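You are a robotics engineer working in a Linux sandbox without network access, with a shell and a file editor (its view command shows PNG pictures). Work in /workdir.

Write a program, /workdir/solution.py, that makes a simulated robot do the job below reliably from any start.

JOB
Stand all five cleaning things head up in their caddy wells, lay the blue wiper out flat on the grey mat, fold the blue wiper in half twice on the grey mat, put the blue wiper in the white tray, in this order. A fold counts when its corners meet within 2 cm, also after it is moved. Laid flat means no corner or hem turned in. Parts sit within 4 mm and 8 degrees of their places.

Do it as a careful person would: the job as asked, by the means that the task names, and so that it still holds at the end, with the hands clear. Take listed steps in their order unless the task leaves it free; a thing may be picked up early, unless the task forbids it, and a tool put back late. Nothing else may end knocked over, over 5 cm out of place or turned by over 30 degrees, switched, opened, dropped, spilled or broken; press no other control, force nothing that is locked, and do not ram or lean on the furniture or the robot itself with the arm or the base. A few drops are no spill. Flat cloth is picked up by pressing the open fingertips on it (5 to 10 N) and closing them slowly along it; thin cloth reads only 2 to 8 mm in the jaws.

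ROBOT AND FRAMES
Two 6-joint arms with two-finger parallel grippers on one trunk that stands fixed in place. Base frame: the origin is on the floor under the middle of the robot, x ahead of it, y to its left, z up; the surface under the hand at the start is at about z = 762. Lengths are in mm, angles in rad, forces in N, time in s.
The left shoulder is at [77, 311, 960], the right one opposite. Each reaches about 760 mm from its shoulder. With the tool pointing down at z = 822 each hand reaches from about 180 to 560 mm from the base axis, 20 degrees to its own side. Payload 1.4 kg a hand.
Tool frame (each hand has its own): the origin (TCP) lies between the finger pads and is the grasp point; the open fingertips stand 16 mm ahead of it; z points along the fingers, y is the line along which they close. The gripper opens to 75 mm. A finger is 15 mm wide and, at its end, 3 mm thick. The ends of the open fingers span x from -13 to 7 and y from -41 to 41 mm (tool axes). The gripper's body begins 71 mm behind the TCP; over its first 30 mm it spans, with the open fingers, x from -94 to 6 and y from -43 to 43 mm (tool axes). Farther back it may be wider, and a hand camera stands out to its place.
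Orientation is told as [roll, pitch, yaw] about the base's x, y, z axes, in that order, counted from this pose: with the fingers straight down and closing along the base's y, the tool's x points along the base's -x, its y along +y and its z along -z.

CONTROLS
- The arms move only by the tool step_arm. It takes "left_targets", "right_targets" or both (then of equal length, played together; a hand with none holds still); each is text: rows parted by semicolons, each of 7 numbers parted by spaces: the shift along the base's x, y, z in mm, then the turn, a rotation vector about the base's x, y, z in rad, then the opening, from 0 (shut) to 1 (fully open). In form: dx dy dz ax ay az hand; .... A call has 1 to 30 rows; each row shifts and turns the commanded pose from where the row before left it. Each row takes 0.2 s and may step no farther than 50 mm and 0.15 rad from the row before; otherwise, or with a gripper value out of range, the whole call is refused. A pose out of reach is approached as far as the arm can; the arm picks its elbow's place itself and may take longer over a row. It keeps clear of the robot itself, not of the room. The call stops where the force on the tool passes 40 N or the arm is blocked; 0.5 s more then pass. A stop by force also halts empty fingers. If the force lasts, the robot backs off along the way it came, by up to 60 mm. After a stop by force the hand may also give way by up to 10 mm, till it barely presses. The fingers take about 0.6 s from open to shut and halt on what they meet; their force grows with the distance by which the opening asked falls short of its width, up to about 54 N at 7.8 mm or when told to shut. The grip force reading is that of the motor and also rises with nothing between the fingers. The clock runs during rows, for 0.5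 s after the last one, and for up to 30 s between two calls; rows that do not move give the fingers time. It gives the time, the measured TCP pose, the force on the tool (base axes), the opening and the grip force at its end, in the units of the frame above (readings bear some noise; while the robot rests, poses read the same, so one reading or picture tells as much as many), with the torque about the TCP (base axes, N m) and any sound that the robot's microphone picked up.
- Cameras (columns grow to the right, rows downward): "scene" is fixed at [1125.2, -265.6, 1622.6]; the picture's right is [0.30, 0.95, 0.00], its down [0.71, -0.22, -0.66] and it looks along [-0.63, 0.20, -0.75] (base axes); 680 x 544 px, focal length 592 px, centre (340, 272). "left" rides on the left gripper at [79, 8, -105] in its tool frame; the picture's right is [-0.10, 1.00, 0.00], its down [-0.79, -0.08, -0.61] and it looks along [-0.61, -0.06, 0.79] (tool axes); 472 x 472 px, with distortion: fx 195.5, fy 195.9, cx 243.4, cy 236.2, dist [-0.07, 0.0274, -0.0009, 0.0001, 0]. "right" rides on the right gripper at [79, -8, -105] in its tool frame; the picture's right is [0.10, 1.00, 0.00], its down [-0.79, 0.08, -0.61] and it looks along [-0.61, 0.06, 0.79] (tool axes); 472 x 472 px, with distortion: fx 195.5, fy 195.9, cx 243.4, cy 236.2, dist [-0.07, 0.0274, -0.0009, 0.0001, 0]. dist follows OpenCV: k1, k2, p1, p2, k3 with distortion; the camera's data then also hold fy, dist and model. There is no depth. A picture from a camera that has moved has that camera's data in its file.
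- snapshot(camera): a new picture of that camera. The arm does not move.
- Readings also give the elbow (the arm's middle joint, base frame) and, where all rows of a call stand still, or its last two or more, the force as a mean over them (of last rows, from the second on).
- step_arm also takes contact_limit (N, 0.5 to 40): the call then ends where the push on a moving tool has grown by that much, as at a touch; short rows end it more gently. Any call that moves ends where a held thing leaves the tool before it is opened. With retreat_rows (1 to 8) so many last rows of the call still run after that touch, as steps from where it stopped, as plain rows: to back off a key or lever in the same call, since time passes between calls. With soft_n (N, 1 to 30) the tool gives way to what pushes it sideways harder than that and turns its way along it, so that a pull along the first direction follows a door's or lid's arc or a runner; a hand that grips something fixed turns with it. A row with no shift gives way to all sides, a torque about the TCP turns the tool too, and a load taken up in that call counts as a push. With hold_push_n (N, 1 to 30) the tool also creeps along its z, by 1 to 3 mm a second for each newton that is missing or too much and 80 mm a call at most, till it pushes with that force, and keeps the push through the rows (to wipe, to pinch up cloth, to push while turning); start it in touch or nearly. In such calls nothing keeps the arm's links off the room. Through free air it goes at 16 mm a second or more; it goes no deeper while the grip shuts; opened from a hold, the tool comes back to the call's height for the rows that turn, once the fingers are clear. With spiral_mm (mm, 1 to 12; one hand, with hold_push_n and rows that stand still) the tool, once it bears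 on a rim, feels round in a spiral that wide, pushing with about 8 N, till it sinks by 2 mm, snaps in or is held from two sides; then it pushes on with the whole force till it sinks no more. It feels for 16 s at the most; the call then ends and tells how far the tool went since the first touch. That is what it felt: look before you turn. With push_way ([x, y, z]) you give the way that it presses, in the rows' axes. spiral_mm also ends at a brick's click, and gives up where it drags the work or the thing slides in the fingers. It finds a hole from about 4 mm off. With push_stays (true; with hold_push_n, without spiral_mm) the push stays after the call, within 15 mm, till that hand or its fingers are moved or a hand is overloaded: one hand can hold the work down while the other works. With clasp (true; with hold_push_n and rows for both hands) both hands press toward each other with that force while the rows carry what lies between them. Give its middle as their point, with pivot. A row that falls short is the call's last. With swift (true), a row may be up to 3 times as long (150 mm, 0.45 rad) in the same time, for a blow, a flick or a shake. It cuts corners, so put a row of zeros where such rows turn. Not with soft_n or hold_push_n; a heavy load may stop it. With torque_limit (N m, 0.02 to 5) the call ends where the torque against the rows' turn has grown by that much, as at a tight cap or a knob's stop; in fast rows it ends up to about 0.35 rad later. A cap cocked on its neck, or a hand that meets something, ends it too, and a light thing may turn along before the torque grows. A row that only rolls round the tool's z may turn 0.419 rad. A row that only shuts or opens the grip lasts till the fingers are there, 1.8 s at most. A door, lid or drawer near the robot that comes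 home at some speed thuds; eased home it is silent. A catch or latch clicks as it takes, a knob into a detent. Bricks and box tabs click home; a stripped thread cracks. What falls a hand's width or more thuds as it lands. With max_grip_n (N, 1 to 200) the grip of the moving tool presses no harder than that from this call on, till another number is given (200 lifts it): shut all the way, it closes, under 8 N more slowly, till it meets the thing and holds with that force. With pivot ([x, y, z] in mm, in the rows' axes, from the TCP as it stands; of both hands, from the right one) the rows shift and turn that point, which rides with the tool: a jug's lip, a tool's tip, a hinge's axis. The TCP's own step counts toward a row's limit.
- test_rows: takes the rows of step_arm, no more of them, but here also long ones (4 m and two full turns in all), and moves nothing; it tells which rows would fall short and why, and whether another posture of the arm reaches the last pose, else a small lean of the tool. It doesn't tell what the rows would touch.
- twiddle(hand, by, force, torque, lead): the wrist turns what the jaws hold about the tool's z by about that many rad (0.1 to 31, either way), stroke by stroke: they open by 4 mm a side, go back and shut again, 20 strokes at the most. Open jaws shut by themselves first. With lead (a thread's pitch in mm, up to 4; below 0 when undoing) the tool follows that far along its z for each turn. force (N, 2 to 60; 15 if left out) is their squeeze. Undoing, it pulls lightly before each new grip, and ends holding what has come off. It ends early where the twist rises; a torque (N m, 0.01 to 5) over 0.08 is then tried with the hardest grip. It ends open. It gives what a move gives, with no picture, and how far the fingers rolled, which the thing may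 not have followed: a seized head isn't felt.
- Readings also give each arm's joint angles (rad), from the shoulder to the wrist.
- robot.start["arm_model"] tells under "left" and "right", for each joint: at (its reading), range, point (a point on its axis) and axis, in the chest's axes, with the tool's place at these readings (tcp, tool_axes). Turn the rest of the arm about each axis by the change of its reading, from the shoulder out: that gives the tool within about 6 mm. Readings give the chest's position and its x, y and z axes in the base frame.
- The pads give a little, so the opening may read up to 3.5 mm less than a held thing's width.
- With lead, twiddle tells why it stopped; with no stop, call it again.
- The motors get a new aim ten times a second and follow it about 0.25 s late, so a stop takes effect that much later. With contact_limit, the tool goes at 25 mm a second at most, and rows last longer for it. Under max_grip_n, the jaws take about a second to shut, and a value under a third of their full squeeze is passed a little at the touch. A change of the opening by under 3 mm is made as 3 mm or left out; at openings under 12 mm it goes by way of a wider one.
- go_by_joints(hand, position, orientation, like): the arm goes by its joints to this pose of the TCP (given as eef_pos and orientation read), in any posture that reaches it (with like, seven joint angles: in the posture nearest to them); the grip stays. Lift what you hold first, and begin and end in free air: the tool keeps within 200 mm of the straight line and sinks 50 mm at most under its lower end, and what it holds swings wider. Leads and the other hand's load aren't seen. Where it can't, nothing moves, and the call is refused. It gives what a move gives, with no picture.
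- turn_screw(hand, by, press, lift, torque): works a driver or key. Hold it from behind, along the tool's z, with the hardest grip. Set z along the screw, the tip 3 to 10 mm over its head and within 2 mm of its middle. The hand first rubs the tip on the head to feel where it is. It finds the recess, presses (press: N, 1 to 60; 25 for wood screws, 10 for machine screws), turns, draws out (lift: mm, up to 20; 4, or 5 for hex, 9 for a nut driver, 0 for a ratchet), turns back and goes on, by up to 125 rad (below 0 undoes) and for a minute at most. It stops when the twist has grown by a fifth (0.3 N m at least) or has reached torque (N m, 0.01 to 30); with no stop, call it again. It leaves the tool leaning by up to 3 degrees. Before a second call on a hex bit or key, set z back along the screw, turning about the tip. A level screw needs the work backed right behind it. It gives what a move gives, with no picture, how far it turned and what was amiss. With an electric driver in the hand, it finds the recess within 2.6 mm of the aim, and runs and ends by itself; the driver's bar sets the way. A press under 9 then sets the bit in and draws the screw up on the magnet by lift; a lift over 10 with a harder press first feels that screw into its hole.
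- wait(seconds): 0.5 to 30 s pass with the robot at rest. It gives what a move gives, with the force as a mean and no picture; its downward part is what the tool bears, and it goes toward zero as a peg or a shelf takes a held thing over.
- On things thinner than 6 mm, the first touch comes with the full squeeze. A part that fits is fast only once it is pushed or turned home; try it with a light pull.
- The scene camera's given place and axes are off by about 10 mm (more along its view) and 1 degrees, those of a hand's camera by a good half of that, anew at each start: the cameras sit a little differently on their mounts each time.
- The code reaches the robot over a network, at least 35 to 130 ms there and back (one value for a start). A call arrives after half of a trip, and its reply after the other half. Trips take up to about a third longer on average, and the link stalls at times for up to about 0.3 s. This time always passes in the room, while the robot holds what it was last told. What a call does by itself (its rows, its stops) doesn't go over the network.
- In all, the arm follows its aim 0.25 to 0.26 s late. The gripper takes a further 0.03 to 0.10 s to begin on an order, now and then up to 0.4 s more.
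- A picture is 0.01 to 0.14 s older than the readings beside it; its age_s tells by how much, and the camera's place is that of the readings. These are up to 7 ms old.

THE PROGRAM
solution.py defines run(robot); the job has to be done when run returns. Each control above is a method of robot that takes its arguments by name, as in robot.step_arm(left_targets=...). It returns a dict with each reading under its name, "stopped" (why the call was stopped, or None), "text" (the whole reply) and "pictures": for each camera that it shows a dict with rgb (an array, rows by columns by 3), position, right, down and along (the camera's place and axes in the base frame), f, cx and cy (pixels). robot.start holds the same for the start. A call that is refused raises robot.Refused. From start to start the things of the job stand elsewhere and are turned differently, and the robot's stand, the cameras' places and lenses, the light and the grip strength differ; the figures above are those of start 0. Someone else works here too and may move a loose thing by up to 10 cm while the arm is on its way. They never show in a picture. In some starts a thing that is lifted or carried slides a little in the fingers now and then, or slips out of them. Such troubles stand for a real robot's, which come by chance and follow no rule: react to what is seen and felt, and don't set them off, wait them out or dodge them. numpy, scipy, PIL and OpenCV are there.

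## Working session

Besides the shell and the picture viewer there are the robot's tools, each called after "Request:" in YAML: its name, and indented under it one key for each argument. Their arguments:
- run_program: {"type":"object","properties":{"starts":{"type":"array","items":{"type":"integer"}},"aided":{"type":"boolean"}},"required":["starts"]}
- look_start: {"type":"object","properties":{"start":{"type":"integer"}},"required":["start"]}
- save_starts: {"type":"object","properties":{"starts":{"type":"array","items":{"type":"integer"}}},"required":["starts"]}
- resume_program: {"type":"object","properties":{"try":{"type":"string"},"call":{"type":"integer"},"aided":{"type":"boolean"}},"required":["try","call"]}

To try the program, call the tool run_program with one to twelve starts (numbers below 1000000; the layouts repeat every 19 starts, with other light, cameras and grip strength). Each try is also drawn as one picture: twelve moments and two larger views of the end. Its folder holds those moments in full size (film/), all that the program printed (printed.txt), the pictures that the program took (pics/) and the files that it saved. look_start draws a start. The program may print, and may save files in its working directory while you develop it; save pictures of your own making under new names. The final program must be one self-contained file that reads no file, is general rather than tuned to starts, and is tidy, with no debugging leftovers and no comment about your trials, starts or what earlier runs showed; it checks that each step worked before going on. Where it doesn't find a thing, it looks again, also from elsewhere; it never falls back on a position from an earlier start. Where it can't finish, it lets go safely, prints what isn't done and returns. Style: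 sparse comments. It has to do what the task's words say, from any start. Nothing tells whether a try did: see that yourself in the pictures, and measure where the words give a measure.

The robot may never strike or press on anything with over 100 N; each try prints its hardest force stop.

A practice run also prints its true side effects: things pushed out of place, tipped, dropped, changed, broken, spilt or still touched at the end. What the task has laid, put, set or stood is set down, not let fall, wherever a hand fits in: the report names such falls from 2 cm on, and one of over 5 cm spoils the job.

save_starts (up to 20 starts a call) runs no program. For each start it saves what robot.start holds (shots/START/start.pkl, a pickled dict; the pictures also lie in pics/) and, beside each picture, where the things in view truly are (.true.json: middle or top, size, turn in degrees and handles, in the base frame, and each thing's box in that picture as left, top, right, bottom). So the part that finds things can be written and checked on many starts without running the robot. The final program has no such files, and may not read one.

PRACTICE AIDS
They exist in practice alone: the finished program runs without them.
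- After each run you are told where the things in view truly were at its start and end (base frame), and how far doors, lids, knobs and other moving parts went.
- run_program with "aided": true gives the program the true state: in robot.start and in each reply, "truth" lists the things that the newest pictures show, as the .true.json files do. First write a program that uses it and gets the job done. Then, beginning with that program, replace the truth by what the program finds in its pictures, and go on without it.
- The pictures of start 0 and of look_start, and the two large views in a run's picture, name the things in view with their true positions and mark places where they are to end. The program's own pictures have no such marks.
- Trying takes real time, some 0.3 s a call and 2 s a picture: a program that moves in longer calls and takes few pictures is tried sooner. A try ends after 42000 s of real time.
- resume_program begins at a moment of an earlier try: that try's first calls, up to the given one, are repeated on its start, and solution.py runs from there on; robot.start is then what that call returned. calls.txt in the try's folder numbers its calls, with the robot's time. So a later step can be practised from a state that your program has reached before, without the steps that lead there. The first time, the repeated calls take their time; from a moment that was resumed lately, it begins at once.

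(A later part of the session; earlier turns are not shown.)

```bash
cd /workdir && cat src/stow.py
```

```text
def upright_of(T):
    """The pose of a round thing with its spin taken out."""
    axis = T[:3, 2]
    across = unit(np.cross(Y, axis) if axis[2] > 0.7 else np.cross(Z, axis))
    return pose(T[:3, 3], np.c_[across, np.cross(axis, across), axis])


class Stower:
    """Finds the cleaning things and stands them in their wells with the left hand."""

    LOOKS = ((330, 480, 990, -0.9, 0.1), (300, 300, 1000, 0, 0), (330, 150, 990, 0.9, 0.1), (490, 360, 970, 0.2, 0.4))
    MORE_LOOKS = ((420, 560, 960, 0.3, 0.3), (590, 300, 950, 0, 0.7), (480, 80, 960, 0.3, 0.4), (300, 60, 980, -0.6, 0.1))

    def __init__(self, rig):
        self.rig, self.arm, self.solids = rig, rig.left, rig.solids
        self.held = self.taken = None

    def others(self, name):
        return [body for other, body in self.solids.items() if other not in (name, "rest", "tray")]

    def locate_caddy(self, views, *more):
        """Finds the caddy, or corrects its pose and that of the things in it."""
        old, others = self.solids.get("caddy"), self.others("caddy") + list(more)
        body = old and refitted(views, old, others, 0.6)
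        if not old or body.share < 0.6:
            left = FIELD[..., 1] > self.rig.mat.pose[1, 3] - 100
            boxes = likely_boxes(views, "slate", CADDY_HALF, TABLE + CADDY_TOP, np.arange(36) * np.pi / 36, left)
            boxes = [T for box in boxes for T in spun(box, FLIPS) if not old or T[:3, 0] @ old.pose[:3, 0] > 0]
            body = fitted(views, CADDY, boxes + [body.pose] if old else boxes, others, (10, 7, 4, 2, 2))
        compare(self.rig, "caddy", "caddy", body, body and old and (body.pose - old.pose)[:3, 3])  #DBG
        if not body or body.share < 0.4 or body.found < (20 if body.share > 0.8 else 30):
            return False
        for name in filter(self.seated, SHAPES):
            self.solids[name].pose = body.pose @ inv(old.pose) @ self.solids[name].pose
        self.solids["caddy"] = body
        return True

    def locate(self, views, name):
        """Looks for a thing where it was last seen, and else all over these pictures."""
        shape, others, old = SHAPES[name], self.others(name), self.solids.pop(name, None)
        known = refitted(views, old or Body(shape, seat(self.solids["caddy"], name)), others, 0.4)
        bodies = [known] * int(known.share > 0.22 and known.support > 0.22)
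        stowed = bodies and norm(known.pose[:3, 3] - seat(self.solids["caddy"], name)[:3, 3]) < 6
        if min(known.share, known.support) < (0.3 if stowed else 0.5):
            body = fitted(views, shape, likely_poses(views, name), others)
            bodies += [body] * bool(body and body.share > 0.38 and body.support > 0.35 and body.found > 35)
        compare(self.rig, "locate", name, max(bodies, key=merit) if bodies else known, "" if bodies else "LOST")  #DBG
        if bodies:
            self.note(name, max(bodies, key=merit))
        return bool(bodies)

    def note(self, name, body):
        if body.shape.round:
            body.pose = upright_of(body.pose)
        self.solids[name] = body
        if name == "board brush" and abs(body.pose[2, 2]) < 0.1 and abs(body.pose[2, 3] - TABLE - RAIL - 5) < 4:
            rest = pose(level(apply(body.pose, 56 * Z)) + TABLE * Z, rot(bearing(np.cross(Z, body.pose[:3, 2])) * Z))
            self.solids.setdefault("rest", Body(REST, rest @ pose(-19 * X)))

    def survey(self):
        rig, arm, views = self.rig, self.arm, []
        STATE["tag"] = "find"  #DBG
        for looks in (self.LOOKS, self.MORE_LOOKS):
            for x, y, z, yaw, lean in looks:
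                rig.travel(arm, leaned(arm, tool_pose((x, y, z), yaw, lean, yaw))[0], 1.0)
                views.append(rig.learn(arm) if len(arm.sightings) < 12 else rig.look(arm.side))
            views.append(rig.look("scene"))
            if self.locate_caddy(views) and all([self.locate(views, name) for name in SHAPES]):
                return
        if "caddy" not in self.solids:
            raise Trouble("the caddy isn't in sight")

    def seated(self, name):
        if name not in self.solids:
            return False
        off = inv(seat(self.solids["caddy"], name)) @ self.solids[name].pose
        return norm(off[:2, 3] + 45 * off[:2, 2]) < 5 and abs(off[2, 3]) < 5 and off[2, 2] > 0.98

    def confirm(self, views, name, surveyed):
        """Corrects a thing's pose by these pictures, which tell little about how far off a standing thing is."""
        body = refitted(views, self.solids[name], self.others(name), 0.5)
        newest = fitted(views[-1:], body.shape, [body.pose], self.others(name), (3, 2))
        if body.share < 0.3 or newest.found < 0.2 * newest.due - 3 or min(body.support, newest.support) < 0.2:
            raise Trouble(f"the {name} isn't where it was seen")
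        change, sight = (body.pose - surveyed)[:3, 3], unit(body.pose[:3, 3] - views[-1].eye)
        if surveyed[2, 2] > 0.7 and norm(change) < 12:
            body.pose = shifted(body.pose, (np.clip(change @ sight, -2.5, 2.5) - change @ sight) * sight)
        compare(self.rig, "confirm", name, body, "%.2f %.0f/%.0f" % (newest.support, newest.found, newest.due))  #DBG
        self.note(name, body)

    def descend(self, goal, heights, point=TIP):
        """Comes down in steps, each aimed beyond its goal by what the arm trailed in the one before; gives the last lag."""
        arm = self.arm
        lag = lambda: np.clip(apply(arm.aim, point) - apply(arm.pose, point), -12, 12)
        for height in heights:
            step = shifted(goal, height * Z)
            if not self.rig.move({arm: shifted(step, lag())}, 5) and norm(apply(arm.pose, point) - apply(step, point)) > 7:
                raise Trouble("the left hand was stopped")
        return lag()

    def take(self, move):
        rig, arm, name, shape = self.rig, self.arm, move.name, SHAPES[move.name]
        goal = lambda: self.solids[name].pose @ move.spin @ move.grasp
        surveyed = self.solids[name].pose
        width, top = width_in(shape, move.grasp), apply(surveyed, shape.length * Z)[2]
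        centres, radii = arm.balls(goal())
        near = max(top + 18 - tip_of(goal())[2], 40)
        STATE["tag"] = "hover"  #DBG
        high = TABLE + 140 - (centres[:-12, 2] - radii[:-12]).min()
        rig.travel(arm, leaned(arm, shifted(goal(), max(high, near + 20) * Z))[0], min(1.0, (width + WIDER) / 75))
        views = [rig.look(arm.side)]
        self.confirm(views, name, surveyed)
        rig.move({arm: leaned(arm, shifted(goal(), near * Z), margin=0.03)}, 20)
        views.append(rig.look(arm.side))
        self.confirm(views, name, surveyed)
        if not rig.allows({arm: [goal(), shifted(goal(), 20 * Z)]}, -3, skip=[name, "rest"]):
            raise Trouble(f"there is no room to take the {name}")
        self.descend(goal(), (near - 12, 14, 5, 0))
        log("at", arm.tip - tip_of(goal()), arm.force)  #DBG
        rig.grip({arm: 0.0}, 3, max_grip_n=SQUEEZE[name])
        log("gap", arm.gap - width)  #DBG
        if abs(arm.gap - width + 1.5) > 4.5:
            raise Trouble(f"the fingers missed the {name}")
        # The jaws centre the thing and set it square to them.
        off = twist_between(np.eye(4), inv(arm.pose) @ goal()) * vec(1, 0, 1, 0, 1, 0)
        self.hold(self.solids.pop(name).shape, nudged(np.eye(4), off) @ inv(move.grasp))
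        self.taken = arm.pose
        self.rise(70)

    def hold(self, shape, held):
        balls = filling(shape)
        self.held, self.arm.load = held, np.c_[apply(held, balls[:, :3]), balls[:, 3]]

    def check_hold(self, move):
        if self.arm.gap < 3:
            raise Trouble(f"the {move.name} has slipped out of the fingers")

    def in_hand(self, view, name):
        """Two fits of the held thing: where it was, and where it is if it fits much better slid down or swung round."""
        arm = self.arm

        def fit(slide, shift, turn, reaches):
            T, lever = arm.pose @ self.held @ pose(-slide * Z), np.kron(np.eye(2), arm.pose[:3, :3])
            lever[:3, 3:] = np.cross(arm.pose[:3, :3].T, T[:3, 3] - arm.tip).T
            body = Body(SHAPES[name], T, lever @ spread_of((shift, 0.7, shift), (0.7, turn, 0.7)) @ lever.T)
            align([view], [body], reaches, self.others(name))
            return body

        near = fit(0, 1.2, 1.5, (5, 3, 2, 2))
        if near.share > 0.72:
            return near, near
        far = max((fit(slide, 5, 12, (24, 16, 10, 6, 3, 2)[first:]) for slide in range(0, 50, 9) for first in (0, 3)), key=lambda body: body.found)
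        return near, far if far.share > 0.36 and far.found > 1.25 * near.found + 3 else near

    def sight(self, move):
        """Measures in one picture how the thing sits in the hand and where its well is."""
        view, foot = self.rig.look(self.arm.side), lambda thing: apply(inv(self.arm.pose), thing.pose[:3, 3])
        near, thing = self.in_hand(view, move.name)
        if norm(foot(thing) - foot(near)) > 8:
            # What lies behind the thing can pass for its foot, so a slide has to show from higher up as well.
            slid = foot(thing)
            self.rise(20)
            view = self.rig.look(self.arm.side)
            near, thing = self.in_hand(view, move.name)
            log("NOTE slid", (slid - foot(near)).round(), (foot(thing) - foot(near)).round())  #DBG
            thing = thing if norm(foot(thing) - slid) < 9 else near
        compare(self.rig, "sight0", move.name, thing, apply(inv(self.arm.pose), thing.pose[:3, 3]) - self.held[:3, 3], "due %.0f" % thing.due)  #DBG
        if thing.found < 0.15 * thing.due - 3:
            raise Trouble(f"the {move.name} doesn't sit in the hand as it should")
        self.taken = None
        self.hold(thing.shape, inv(self.arm.pose) @ thing.pose)
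        if move.home:
            in_view = match_outline(view, self.solids["caddy"], 2, [thing])
            views = [view] if in_view and in_view[-1] > 45 else [view, self.rig.look("scene")]
            if not self.locate_caddy(views, thing):
                raise Trouble("the caddy isn't where it was seen")

    def goal(self, move):
        return self.solids["caddy"].pose @ move.place @ inv(self.held)

    def bring(self, move):
        """Brings the thing over its place; gives the move, planned anew if the thing or the caddy has shifted too far."""
        rig, arm = self.rig, self.arm
        # At first there is room for a thing that has slid down on the way.
        for height in (48, 25, 25, 25, 25)[int(norm(level(self.goal(move)[:3, 3] - arm.pose[:3, 3])) < 20):]:
            before = self.goal(move)
            STATE["tag"] = "sight"  #DBG
            rig.travel(arm, leaned(arm, shifted(before, (DEPTH + height) * Z), margin=0.04)[0])
            self.check_hold(move)
            self.sight(move)
            if not rig.allows({arm: [self.goal(move), shifted(self.goal(move), (DEPTH + 15) * Z)]}, -2, skip=["caddy"]):
                move = self.replan(move.name, move.home)
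            elif height == 25 and norm(twist_between(before, self.goal(move)) * vec(1, 1, 1, 100, 100, 100)) < 5:
                return move
        raise Trouble(f"the hand can't bring the {move.name} to its place")

    def replan(self, name, home):
        stands = SHAPES[name].length < 100
        for targets in [None] if home else [free_places(self.rig, name, standing) for standing in (stands, not stands)]:
            move = Ways(self.rig, name, np.eye(4)[None], targets, grasp=inv(self.held)).best()
            if np.isfinite(move.cost):
                return move
        raise Trouble(f"the hand can't bring the {name} to its place")

    def enter(self, move, attempt):
        """Dips one edge of the foot into the well, draws it against the wall and rights the thing, pressing lightly."""
        rig, arm, shape, foot = self.rig, self.arm, SHAPES[move.name], self.held[:3, 3]
        mouth = shifted(self.goal(move) @ self.held, DEPTH * Z + 1.8 * np.sqrt(attempt) * heading(2.4 * attempt))
        radius = norm(shape.sections[0][2])
        angle = 0.8 / np.sqrt(radius)

        def tilted(way, part, ahead, up, force=np.zeros(3)):
            return arm.pushing(nudged(mouth, np.r_[ahead * way + up * Z, part * angle * np.cross(Z, way)]) @ inv(self.held), force, foot)

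        def ease(way):
            path = np.array([tilted(way, 1, -3, 15), tilted(way, 1, 0, -1, 1.5 * way - 2 * Z)])
            space = min(arm.chain.margin(arm.joints_for(path)).min() * 80, rig.clearance({arm: path}, skip=["caddy"]).min(), 6)
            return space - abs(abs(way @ path[0, :3, 1]) - attempt % 3 / 2) + 2 * min(arm.joints_for(path[0])[2], 1)

        way = max((heading(bearing(mouth[:3, 0]) + k * np.pi / 4) for k in range(1, 9, 1 if shape.round else 2)), key=ease)
        while angle > 0.1 and ease(way) < 2:
            angle *= 0.8
        lag = self.descend(tilted(way, 1, -3, radius * angle), (14, 8, 5, 3), foot)
        log("rim", apply(arm.pose, foot) - apply(tilted(way, 1, -3, radius * angle + 3), foot), "way", way, "%.1f ease %.1f angle %.2f" % (way @ arm.pose[:3, 1], ease(way), angle))  #DBG
        stops = [tilted(way, 1, -3, 0, -Z), tilted(way, 1, 0, -1, 1.5 * way - 2 * Z), tilted(way, 0.3, 0, -2, way - 3 * Z), tilted(way, 0, 0, -3, -2.5 * Z)]
        rig.move({arm: [shifted(T, lag) for T in stops]}, 6)
        log("in", apply(arm.pose, foot) - mouth[:3, 3], arm.force)  #DBG
        return apply(arm.pose, foot)[2] < mouth[2, 3] - 6

    def set_down(self, move):
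        rig, arm = self.rig, self.arm
        for attempt in range(9):
            move = self.bring(move)
            goal, foot = self.goal(move), self.held[:3, 3]
            short = lambda: apply(arm.pose, foot)[2] - apply(goal, foot)[2]
            if not move.home:
                self.descend(goal, (DEPTH, 16), foot)
                place = nudged(goal @ self.held, twist_between(arm.pose, arm.aim) * vec(0, 0, 0, 1, 1, 0))
                self.descend(place @ inv(self.held), (8, 3, -1, -3), foot)
                log("stood", np.degrees(twist_between(arm.pose, goal)[3:]))  #DBG
            elif self.enter(move, attempt):
                goal = shifted(goal, level(apply(arm.pose, foot) - apply(goal, foot)) / 2)
                rig.move({arm: [goal, arm.pushing(shifted(goal, -3 * Z), -2 * Z, foot)]}, 6)
                if short() > 3:
                    log("WIGGLE", short())  #DBG
                    rocked = [nudged(goal, np.r_[-3 * Z + 4 * heading(k * np.pi / 2) * (k < 6), 0, 0, 0]) for k in range(7)]
                    rig.move({arm: [arm.pushing(T, -4 * Z, foot) for T in rocked]}, 6)
            log("home", apply(arm.pose, foot) - apply(self.goal(move), foot), arm.force)  #DBG
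            self.check_hold(move)
            if short() < min(12 + 6 * attempt, 23) or not move.home:
                return self.release(move, self.goal(move) @ self.held)
            # A foot that meets the caddy too soon has slid down, or is farther from the camera than it seemed.
            early, sight = short() - DEPTH, foot - arm.mount[:3, 3]
            if early > 7:
                self.hold(SHAPES[move.name], self.held @ pose(-early * Z))
            elif early > 2:
                self.hold(SHAPES[move.name], shifted(self.held, -0.7 * early * sight / (arm.pose[2, :3] @ sight)))
            self.rise(max(25 - early, 25))
        raise Trouble(f"the {move.name} doesn't go into its well")

    def release(self, move, place):
        rig, arm, shape = self.rig, self.arm, SHAPES[move.name]
        rig.move({arm: arm.pose}, 6)
        rig.grip({arm: min(1.0, (max(arm.gap, width_in(shape, move.grasp)) + 8) / 75)}, max_grip_n=200)
        self.note(move.name, Body(shape, place))
        self.held, arm.load = None, np.zeros((0, 4))
        self.rise(max(apply(place, shape.length * Z)[2] + 20 - arm.tip[2], 40))

    def rise(self, height):
        start = self.arm.pose
        self.rig.play({self.arm: leaned(self.arm, between(start, shifted(start, height * Z), 6), margin=0.03)})

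    def let_go(self, move):
        """Sets the thing down on the mat, or where it was taken if its hold is unknown, and draws the hand clear."""
        rig, arm = self.rig, self.arm
        if self.held is not None and arm.gap > 3:
            self.rise(35)
            with suppress(Trouble):
                return self.set_down(self.replan(move.name, False))
        if self.held is not None and arm.gap > 3:
            log("LAST RESORT", why())  #DBG
            low = np.min(apply(arm.pose, arm.load[:, :3])[:, 2] - arm.load[:, 3]) - MAT_TOP
            goals = [shifted(arm.pose, level(T[:3, 3] - arm.tip) - low * Z) for T in free_places(rig, move.name, True)[::24]]
            goals = [goal for goal in goals if rig.allows({arm: [goal, shifted(goal, 60 * Z)]})]
            for goal in goals[:1] if self.taken is None else [self.taken]:
                with suppress(Trouble):
                    rig.travel(arm, shifted(goal, 60 * Z))
                    rig.move({arm: goal}, 5, contact_limit=12)
        if self.held is not None:
            self.release(move, arm.pose @ self.held)
        elif arm.opening < 0.1:
            self.release(move, self.solids[move.name].pose)

    def stow_all(self):
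        """Gives the names of the things that aren't in their wells at the end."""
        failed, idle, unseated = [], 0, lambda: [name for name in SHAPES if not self.seated(name)]
        for left in range(18, -1, -1):
            self.survey()
            checkpoint(self.rig, "found")  #DBG
            if not unseated() or not left or idle == 2:
                break
            idle += 1
            while names := [name for name in unseated() if name in self.solids]:
                move = plan_moves(self.rig, names, failed)[0]
                log("MOVE", move.name, move.home, "cost %.1f lean %.1f h%.0f" % (move.cost, np.arctan2(-move.grasp[2, 0], -move.grasp[2, 2]), tip_of(move.grasp)[2]), 'up %.0f' % move.place[2, 2])  #DBG
                if np.isinf(move.cost):
                    break
                idle = 0
                try:
                    self.take(move)
                    self.set_down(move)
                except Trouble as trouble:
                    print(f"Setback: {trouble}.")
                    log("TROUBLE", sys.exception(), why()); STATE["tag"] = "trouble"; self.rig.look("left"); self.rig.look("scene")  #DBG
                    failed.append(move)
                    self.let_go(move)
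                    break
                checkpoint(self.rig, "stowed")  #DBG
                if not move.home:
                    break
        return unseated()
```

```bash
cd /workdir && cat src/find.py && cat src/main.py
```

```text
MARKS = {"alcohol dispenser": 1, "swab tube": 1, "flux pen": 0, "board brush": 2, "gel bottle": 0}
CELL = 5.0
FIELD = np.stack(np.meshgrid(np.arange(150, 860, CELL), np.arange(-720, 760, CELL), [0], indexing="ij"), -1)[:, :, 0]


def agreed(views, points, colour):
    """The share of the views that show this colour at each point."""
    found, shown = np.sum([view.evidence(points, colour) for view in views], 0)
    return np.float32(found / (shown + 0.3))


def section_support(views, section, feet, axes, others=()):
    """How well a section's colour shows on the near side of a thing, and not beside it."""
    foot, top, half, _, colour = section
    middles = feet[..., None, :] + axes[..., None, :] * np.linspace(foot, top, 3 + int(top - foot) // 20)[1:-1, None]
    total, weights = 0, 0.3
    for view in views:
        across = np.cross(axes[..., None, :], unit(view.eye - middles))
        found, shown = view.evidence(middles + np.min(half) * np.cross(unit(across), axes[..., None, :]), colour)
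        shown = shown & ~hidden(middles, view.eye, others) if others else shown
        beside = sum(view.evidence(middles + way * (np.max(half) + 10) * unit(across), colour)[0] for way in (-1, 1))
        sharpness = np.minimum(2 * view.focal[0] / np.linalg.norm(view.eye - middles, axis=-1), 1)
        weight = shown * sharpness ** 2 * np.clip(np.linalg.norm(across, axis=-1) * 2 - 0.4, 0, 1)
        total += (weight * found * (1 - beside * (0.25 if colour in ("white", "frosted", "black") else 0.5))).mean(-1)
        weights += weight.mean(-1)
    return (total + 0.15 * bool(others)) / weights


def support(views, shape, poses, others=()):
    shares = [section_support(views, section, poses[..., :3, 3], poses[..., :3, 2], others) for section in shape.sections if section[4]]
    return np.exp(np.log(np.add(shares, 0.02)).mean(0))


def lying(yaw):
    return rot(yaw * Z) @ rot(np.pi / 2 * X)


def likely_poses(views, name):
    """Poses, standing or lying, at which the pictures show a cleaning thing's colours; the best first."""
    shape, poses = SHAPES[name], []
    mark, thickness = shape.sections[MARKS[name]], np.min(shape.sections[0][2])
    height = (mark[0] + mark[1]) / 2
    best = lambda score, count: FIELD.reshape(-1, 3)[np.argsort(-score.ravel())[:count]]
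    poses += [pose(foot + TABLE * Z) for foot in best(section_support(views, mark, FIELD + TABLE * Z, Z), 150)]
    for z in (TABLE + thickness, TABLE + RAIL + thickness):
        found = agreed(views, FIELD + z * Z, mark[4])
        found = cv2.blur(found, (3, 3)) - cv2.blur(found, (13, 13))
        spots = np.concatenate([best(found, 100), best(found * (found == ndimage.maximum_filter(found, 5)), 40)]) + z * Z
        poses += [pose(spot - height * R[:, 2], R) for R in map(lying, np.arange(48) * np.pi / 24) for spot in spots]
    poses = np.array(poses)
    return distinct(poses, support(views, shape, poses), shape.length * Z)


def distinct(poses, scores, end, count=5):
    kept = []
    while len(kept) < count and scores.max() > 0.1:
        kept.append(poses[scores.argmax()])
        moved = poses - kept[-1]
        scores = np.where(np.linalg.norm(moved[:, :3, 3], axis=1) + np.linalg.norm(moved[:, :3] @ np.r_[end, 1], axis=1) < 30 * len(kept), 0, scores)
    return kept


def likely_boxes(views, colour, half, z, yaws, free=True):
    """Poses of level rectangles of this colour that stand out from what is round them."""
    own, bare = (agreed(views, FIELD + z * Z, name) * free for name in (colour, "table"))
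    ticks = np.arange(-40, 41) * CELL
    offsets = np.stack(np.meshgrid(ticks, ticks, [0], indexing="ij"), -1)[:, :, 0]
    poses, scores = [], []
    for yaw in yaws:
        out = (np.abs(offsets @ rot(yaw * Z))[..., :2] - half).max(-1)
        inner, ring = (np.float32(mask / mask.sum()) for mask in (out < 0, (out > 0) & (out < 25)))
        score = cv2.filter2D(own, -1, inner - ring) - cv2.filter2D(bare, -1, inner)
        poses.append(pose(FIELD.reshape(-1, 3)[score.argmax()] + TABLE * Z, rot(yaw * Z)))
        scores.append(score.max())
    return distinct(np.array(poses), np.array(scores), half[0] * X, 3)


def fitted(views, shape, poses, others=(), reaches=(7, 4, 2, 2)):
    """The body whose outline fits the pictures best, starting from each of these poses."""
    bodies = []
    for T in poses:
        tilt = 0.7 if T[2, 2] > 0.99 else 8 if T[2, 2] > 0.1 else 1.5
        bodies.append(Body(shape, T, spread_of(vec(1, 1, 0.3 if tilt < 1 else 0.5) * reaches[0], (tilt, tilt, 5))))
        align(views, bodies[-1:], reaches, others)
        bodies[-1].spread = None
        bodies[-1].support = float(support(views, shape, bodies[-1].pose, others)) if shape in SHAPES.values() else 1.0
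    return max(bodies, key=merit, default=None)


def merit(body):
    return body.share * body.support * body.found ** 0.5


def refitted(views, old, others, enough):
    """A body fitted near its old pose or, where too little of its outline is found there, farther off."""
    near = fitted(views, old.shape, [old.pose], others)
    if near.share > enough:
        return near
    far = fitted(views, old.shape, [old.pose], others, (20, 14, 9, 6, 4, 2, 2))
    return far if merit(far) > 1.3 * merit(near) else near


def locate_tray(rig):
    arm, views, beside = rig.right, [], rig.mat.gap(FIELD + MAT_TOP * Z) > 5
    for place in (None, tool_pose((480, -330, 970), 0, 0.4, 0), tool_pose((480, -150, 970), -0.8, 0.4, -0.8)):
        if place is not None:
            rig.travel(arm, leaned(arm, place)[0])
        views.append(rig.look("scene" if place is None else arm.side))
        tray = fitted(views, TRAY, likely_boxes(views, "tray", (110, 110), TABLE + 12, np.arange(18) * np.pi / 36, beside))
        compare(rig, "tray", "wiper tray", tray) if 0 else log("tray", tray and "%.2f" % tray.share, tray and truth(rig, "wiper tray") and level(tray.pose[:3, 3] - fixed(rig, truth(rig, "wiper tray")["top"])))  #DBG
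        if tray and tray.share > 0.45:
            rig.solids["tray"] = tray
            return tray.pose
    raise Trouble("the white tray isn't in sight")
def prepare(rig):
    """Finds the mat and the tray, and measures both arms against the mat."""
    if not rig.find_mat():
        rig.park()
        if not rig.find_mat():
            raise Trouble("the grey mat isn't in sight")
    rig.park(rig.left)
    for arm in (rig.right, rig.left):
        rig.calibrate(arm)
        e = arm.error; log(arm.side, len(arm.sightings), len(arm.tips), np.degrees(e[:6]), e[6:9], np.degrees(e[9:12]), e[12:15], np.degrees(e[15:18]))  #DBG
        rig.park(arm)
    locate_tray(rig)
    checkpoint(rig, "cal")  #DBG


def work(rig, undone):
    """Does the job, striking each step off the list once the pictures show it done."""
    if not RESUME: prepare(rig)  #DBG
    if "stage" not in STATE.get("more", {}): left = Stower(rig).stow_all(); log("LEFT", left); seats(rig)  #DBG
    else: left = []  #DBG
    """  #DBG
    prepare(rig)
    left = Stower(rig).stow_all()
    """  #DBG
    if left:
        raise Trouble("not in the caddy: " + ", ".join(left))
    del undone[0]
    folder = Folder(rig)
    folder.__dict__.update(STATE.get("more", {}))  #DBG
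    try:
        folder.finish()
        while log("NOTE DONE") or rig.reply["t"] < CYCLE: folder.stage, folder.layered = 0, True; folder.finish()  #DBG
    finally:
        del undone[:folder.stage]


def run(robot):
    undone = ["standing the cleaning things in their wells", "laying the blue wiper out flat", "the first fold",
              "the second fold", "putting the blue wiper in the tray"]
    rig, STATE["more"] = restore(robot) if RESUME else (Rig(Spy(robot)), {})  #DBG
    """  #DBG
    rig = Rig(robot)
    """  #DBG
    try:
        work(rig, undone)
    except (Trouble, robot.Refused) as trouble:
        print(f"Stopped: {trouble}.")
        log("TROUBLE END", trouble, why())  #DBG
        with suppress(Trouble, robot.Refused):
            rig.park()
    except Late: log("TROUBLE LATE")  #DBG
    except Exception: import traceback; log(traceback.format_exc()[-700:]); print("EXCEPTION")  #DBG
    log("NOTE END", len(undone)); dump(rig)  #DBG
    print("Not done: " + "; ".join(undone) + "." if undone else "The job is done.")
```

```bash
cd /workdir && cat t_44.py t_45.py; cat ed.py; cat ua.py
```

```text
exec(open('t_42.py').read())
part=int(sys.argv[1]); rng=np.random.default_rng(part); out=[]
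def cands(s,views,name):
    arm,shape=s.arm,SHAPES[name]
    def fit(slide, shift, turn, reaches):
        T, lever = arm.pose @ s.held @ pose(-slide * Z), np.kron(np.eye(2), arm.pose[:3, :3])
        lever[:3, 3:] = np.cross(arm.pose[:3, :3].T, T[:3, 3] - arm.tip).T
        body = Body(shape, T, lever @ spread_of((shift, 0.7, shift), (0.7, turn, 0.7)) @ lever.T)
        align(views, [body], reaches, [])
        return body
    def filled(body,hs):
        _,_,half,_,colour=shape.sections[0]
        front=np.min(half)*unit(level(apply(inv(body.pose),views[0].eye)))
        f,shown=views[0].evidence(apply(body.pose,np.outer(hs,Z)+front),colour); return (f+~shown).mean()
    h=apply(inv(s.held),TIP)[2]
    bs=[(0,-1,fit(0,1.2,1.5,(5,3,2,2)))]+[(sl,first,fit(sl,5,12,(24,16,10,6,3,2)[first:])) for sl in range(-72,73,9) if 5<h+sl<shape.length for first in (0,3)]
    return [(sl,first,b.found,b.due,filled(b,np.arange(3,31,2.)),*b.pose[:3,3],*b.pose[:3,2]) for sl,first,b in bs]
t0=time.time()
for c in C[part::2]:
    v=vw(c['e']); tool=c['e']['tools']['left']; h=apply(inv(c['T'])@tool,TIP)[2]; L=SHAPES[c['name']].length; thin=L>100
    for k in range(3 if thin else 2):
        slide=0 if not k else rng.uniform(max(h-100,-60),min(h-25,60)) if thin else rng.uniform(-8,25)
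        if k==2: slide=-rng.uniform(10,60)
        swing=rng.normal(0,0.1) if k and rng.random()<0.5 else 0
        s=stower(tool,displaced(c,slide+rng.normal(0,1),swing))
        out.append((c['run'],c['e']['n'],c['name'],slide,swing,c['T'],np.array(cands(s,[v],c['name']))))
pickle.dump(out,open('/tmp/r44_%d.pkl'%part,'wb')); print(len(out),time.time()-t0)
import pickle,numpy as np,itertools
R=sum([pickle.load(open('/tmp/r44_%d.pkl'%k,'rb')) for k in (0,1)],[])
def old(c):
    if c[0,2]/c[0,3]>0.72: return 0
    f=np.where((c[:,0]>=0)&(c[:,0]<50)&(c[:,1]>=0),c[:,2],0); k=f.argmax()
    return k if c[k,2]/c[k,3]>0.36 and c[k,2]>1.25*c[0,2]+3 else 0
def new(lam,w,gain,skip,firsts=(0,3)):
    def f(c):
        if c[0,2]/c[0,3]*c[0,4]>skip: return 0
        s=c[:,2]-lam*c[:,3]+w*c[:,4]; s[1:]-=gain+1000*~np.isin(c[1:,1],firsts); return s.argmax()
    return f
def ev(f,show=False):
    o=[]
    for name in ('pen','brush','tube','bottle','dispenser'):
        rs=[r for r in R if r[2].endswith(name)]
        E=np.array([(r[3]!=0,np.linalg.norm(r[6][f(r[6]),5:8]-r[5][:3,3]),r[6][f(r[6]),5:8]@r[5][:3,2]-r[5][:3,3]@r[5][:3,2]) for r in rs]); m=E[:,0]>0
        o.append('%s %d/%d %d,%d,low%d/%d'%(name[:3],(E[~m,1]>6).sum(),(~m).sum(),(E[m,1]>6).sum(),(E[m,1]>14).sum(),(E[m,2]<-12).sum(),m.sum()))
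    return ' | '.join(o)
if __name__=='__main__':
    print('old',ev(old))
    for p in itertools.product((0,0.3,0.5),(30,60),(7,12),(0.72,0.85)): print(p,ev(new(*p)))
import re
class Ed:
    def __init__(s,f): s.f='/workdir/src/'+f; s.s=open(s.f).read()
    def sub(s,a,b):
        assert s.s.count(a)==1,(s.s.count(a),a); s.s=s.s.replace(a,b)
    def method(s,name,new):
        m=re.search(r'(    @staticmethod\n)?    def %s\(.*?(?=\n    def |\n    @|\n\n\n|\Z)'%name,s.s,re.S); assert m,name
        rest=s.s[m.end():]; s.s=s.s[:m.start()]+(new.rstrip('\n')+('' if rest.startswith('\n\n') else '\n') if new else '')+(rest if new else rest[1:])
    def save(s): open(s.f,'w').write(s.s)
# unaided pictures with the calibration of an aided run on the same start
exec(open('dev.py').read())
exec(open('fake.py').read().split("Sheet.refine=")[0].split("\n",1)[1])
def ua_rig(start,cal='146'): return fake_rig(sorted(glob.glob('runs/%s_start%d/cp_*found.pkl'%(cal,start)))[0])[0]
def ua_view(rig,run,n,gap=20):
    f=glob.glob('runs/%s/pics/%03d_*.png'%(run.replace('_','_start'),n))[0]; cam=f.split('_')[-1][:-4]
    v=View({**json.load(open(f[:-3]+'json')),'rgb':cv2.imread(f)[...,::-1]},rig.gains[cam]); v.name=cam
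    if cam=='scene': v.pose=rig.scene_pose; return v
    a=rig.arms[cam]; v.tool=a.tool_at(a.chain.inverse(v.told@inv(a.mount))); v.pose=v.tool@a.true_mount()
    for c in (PALM,finger_corners(gap,-1),finger_corners(gap,1)): v.cover(apply(v.tool,c))
    return v
```

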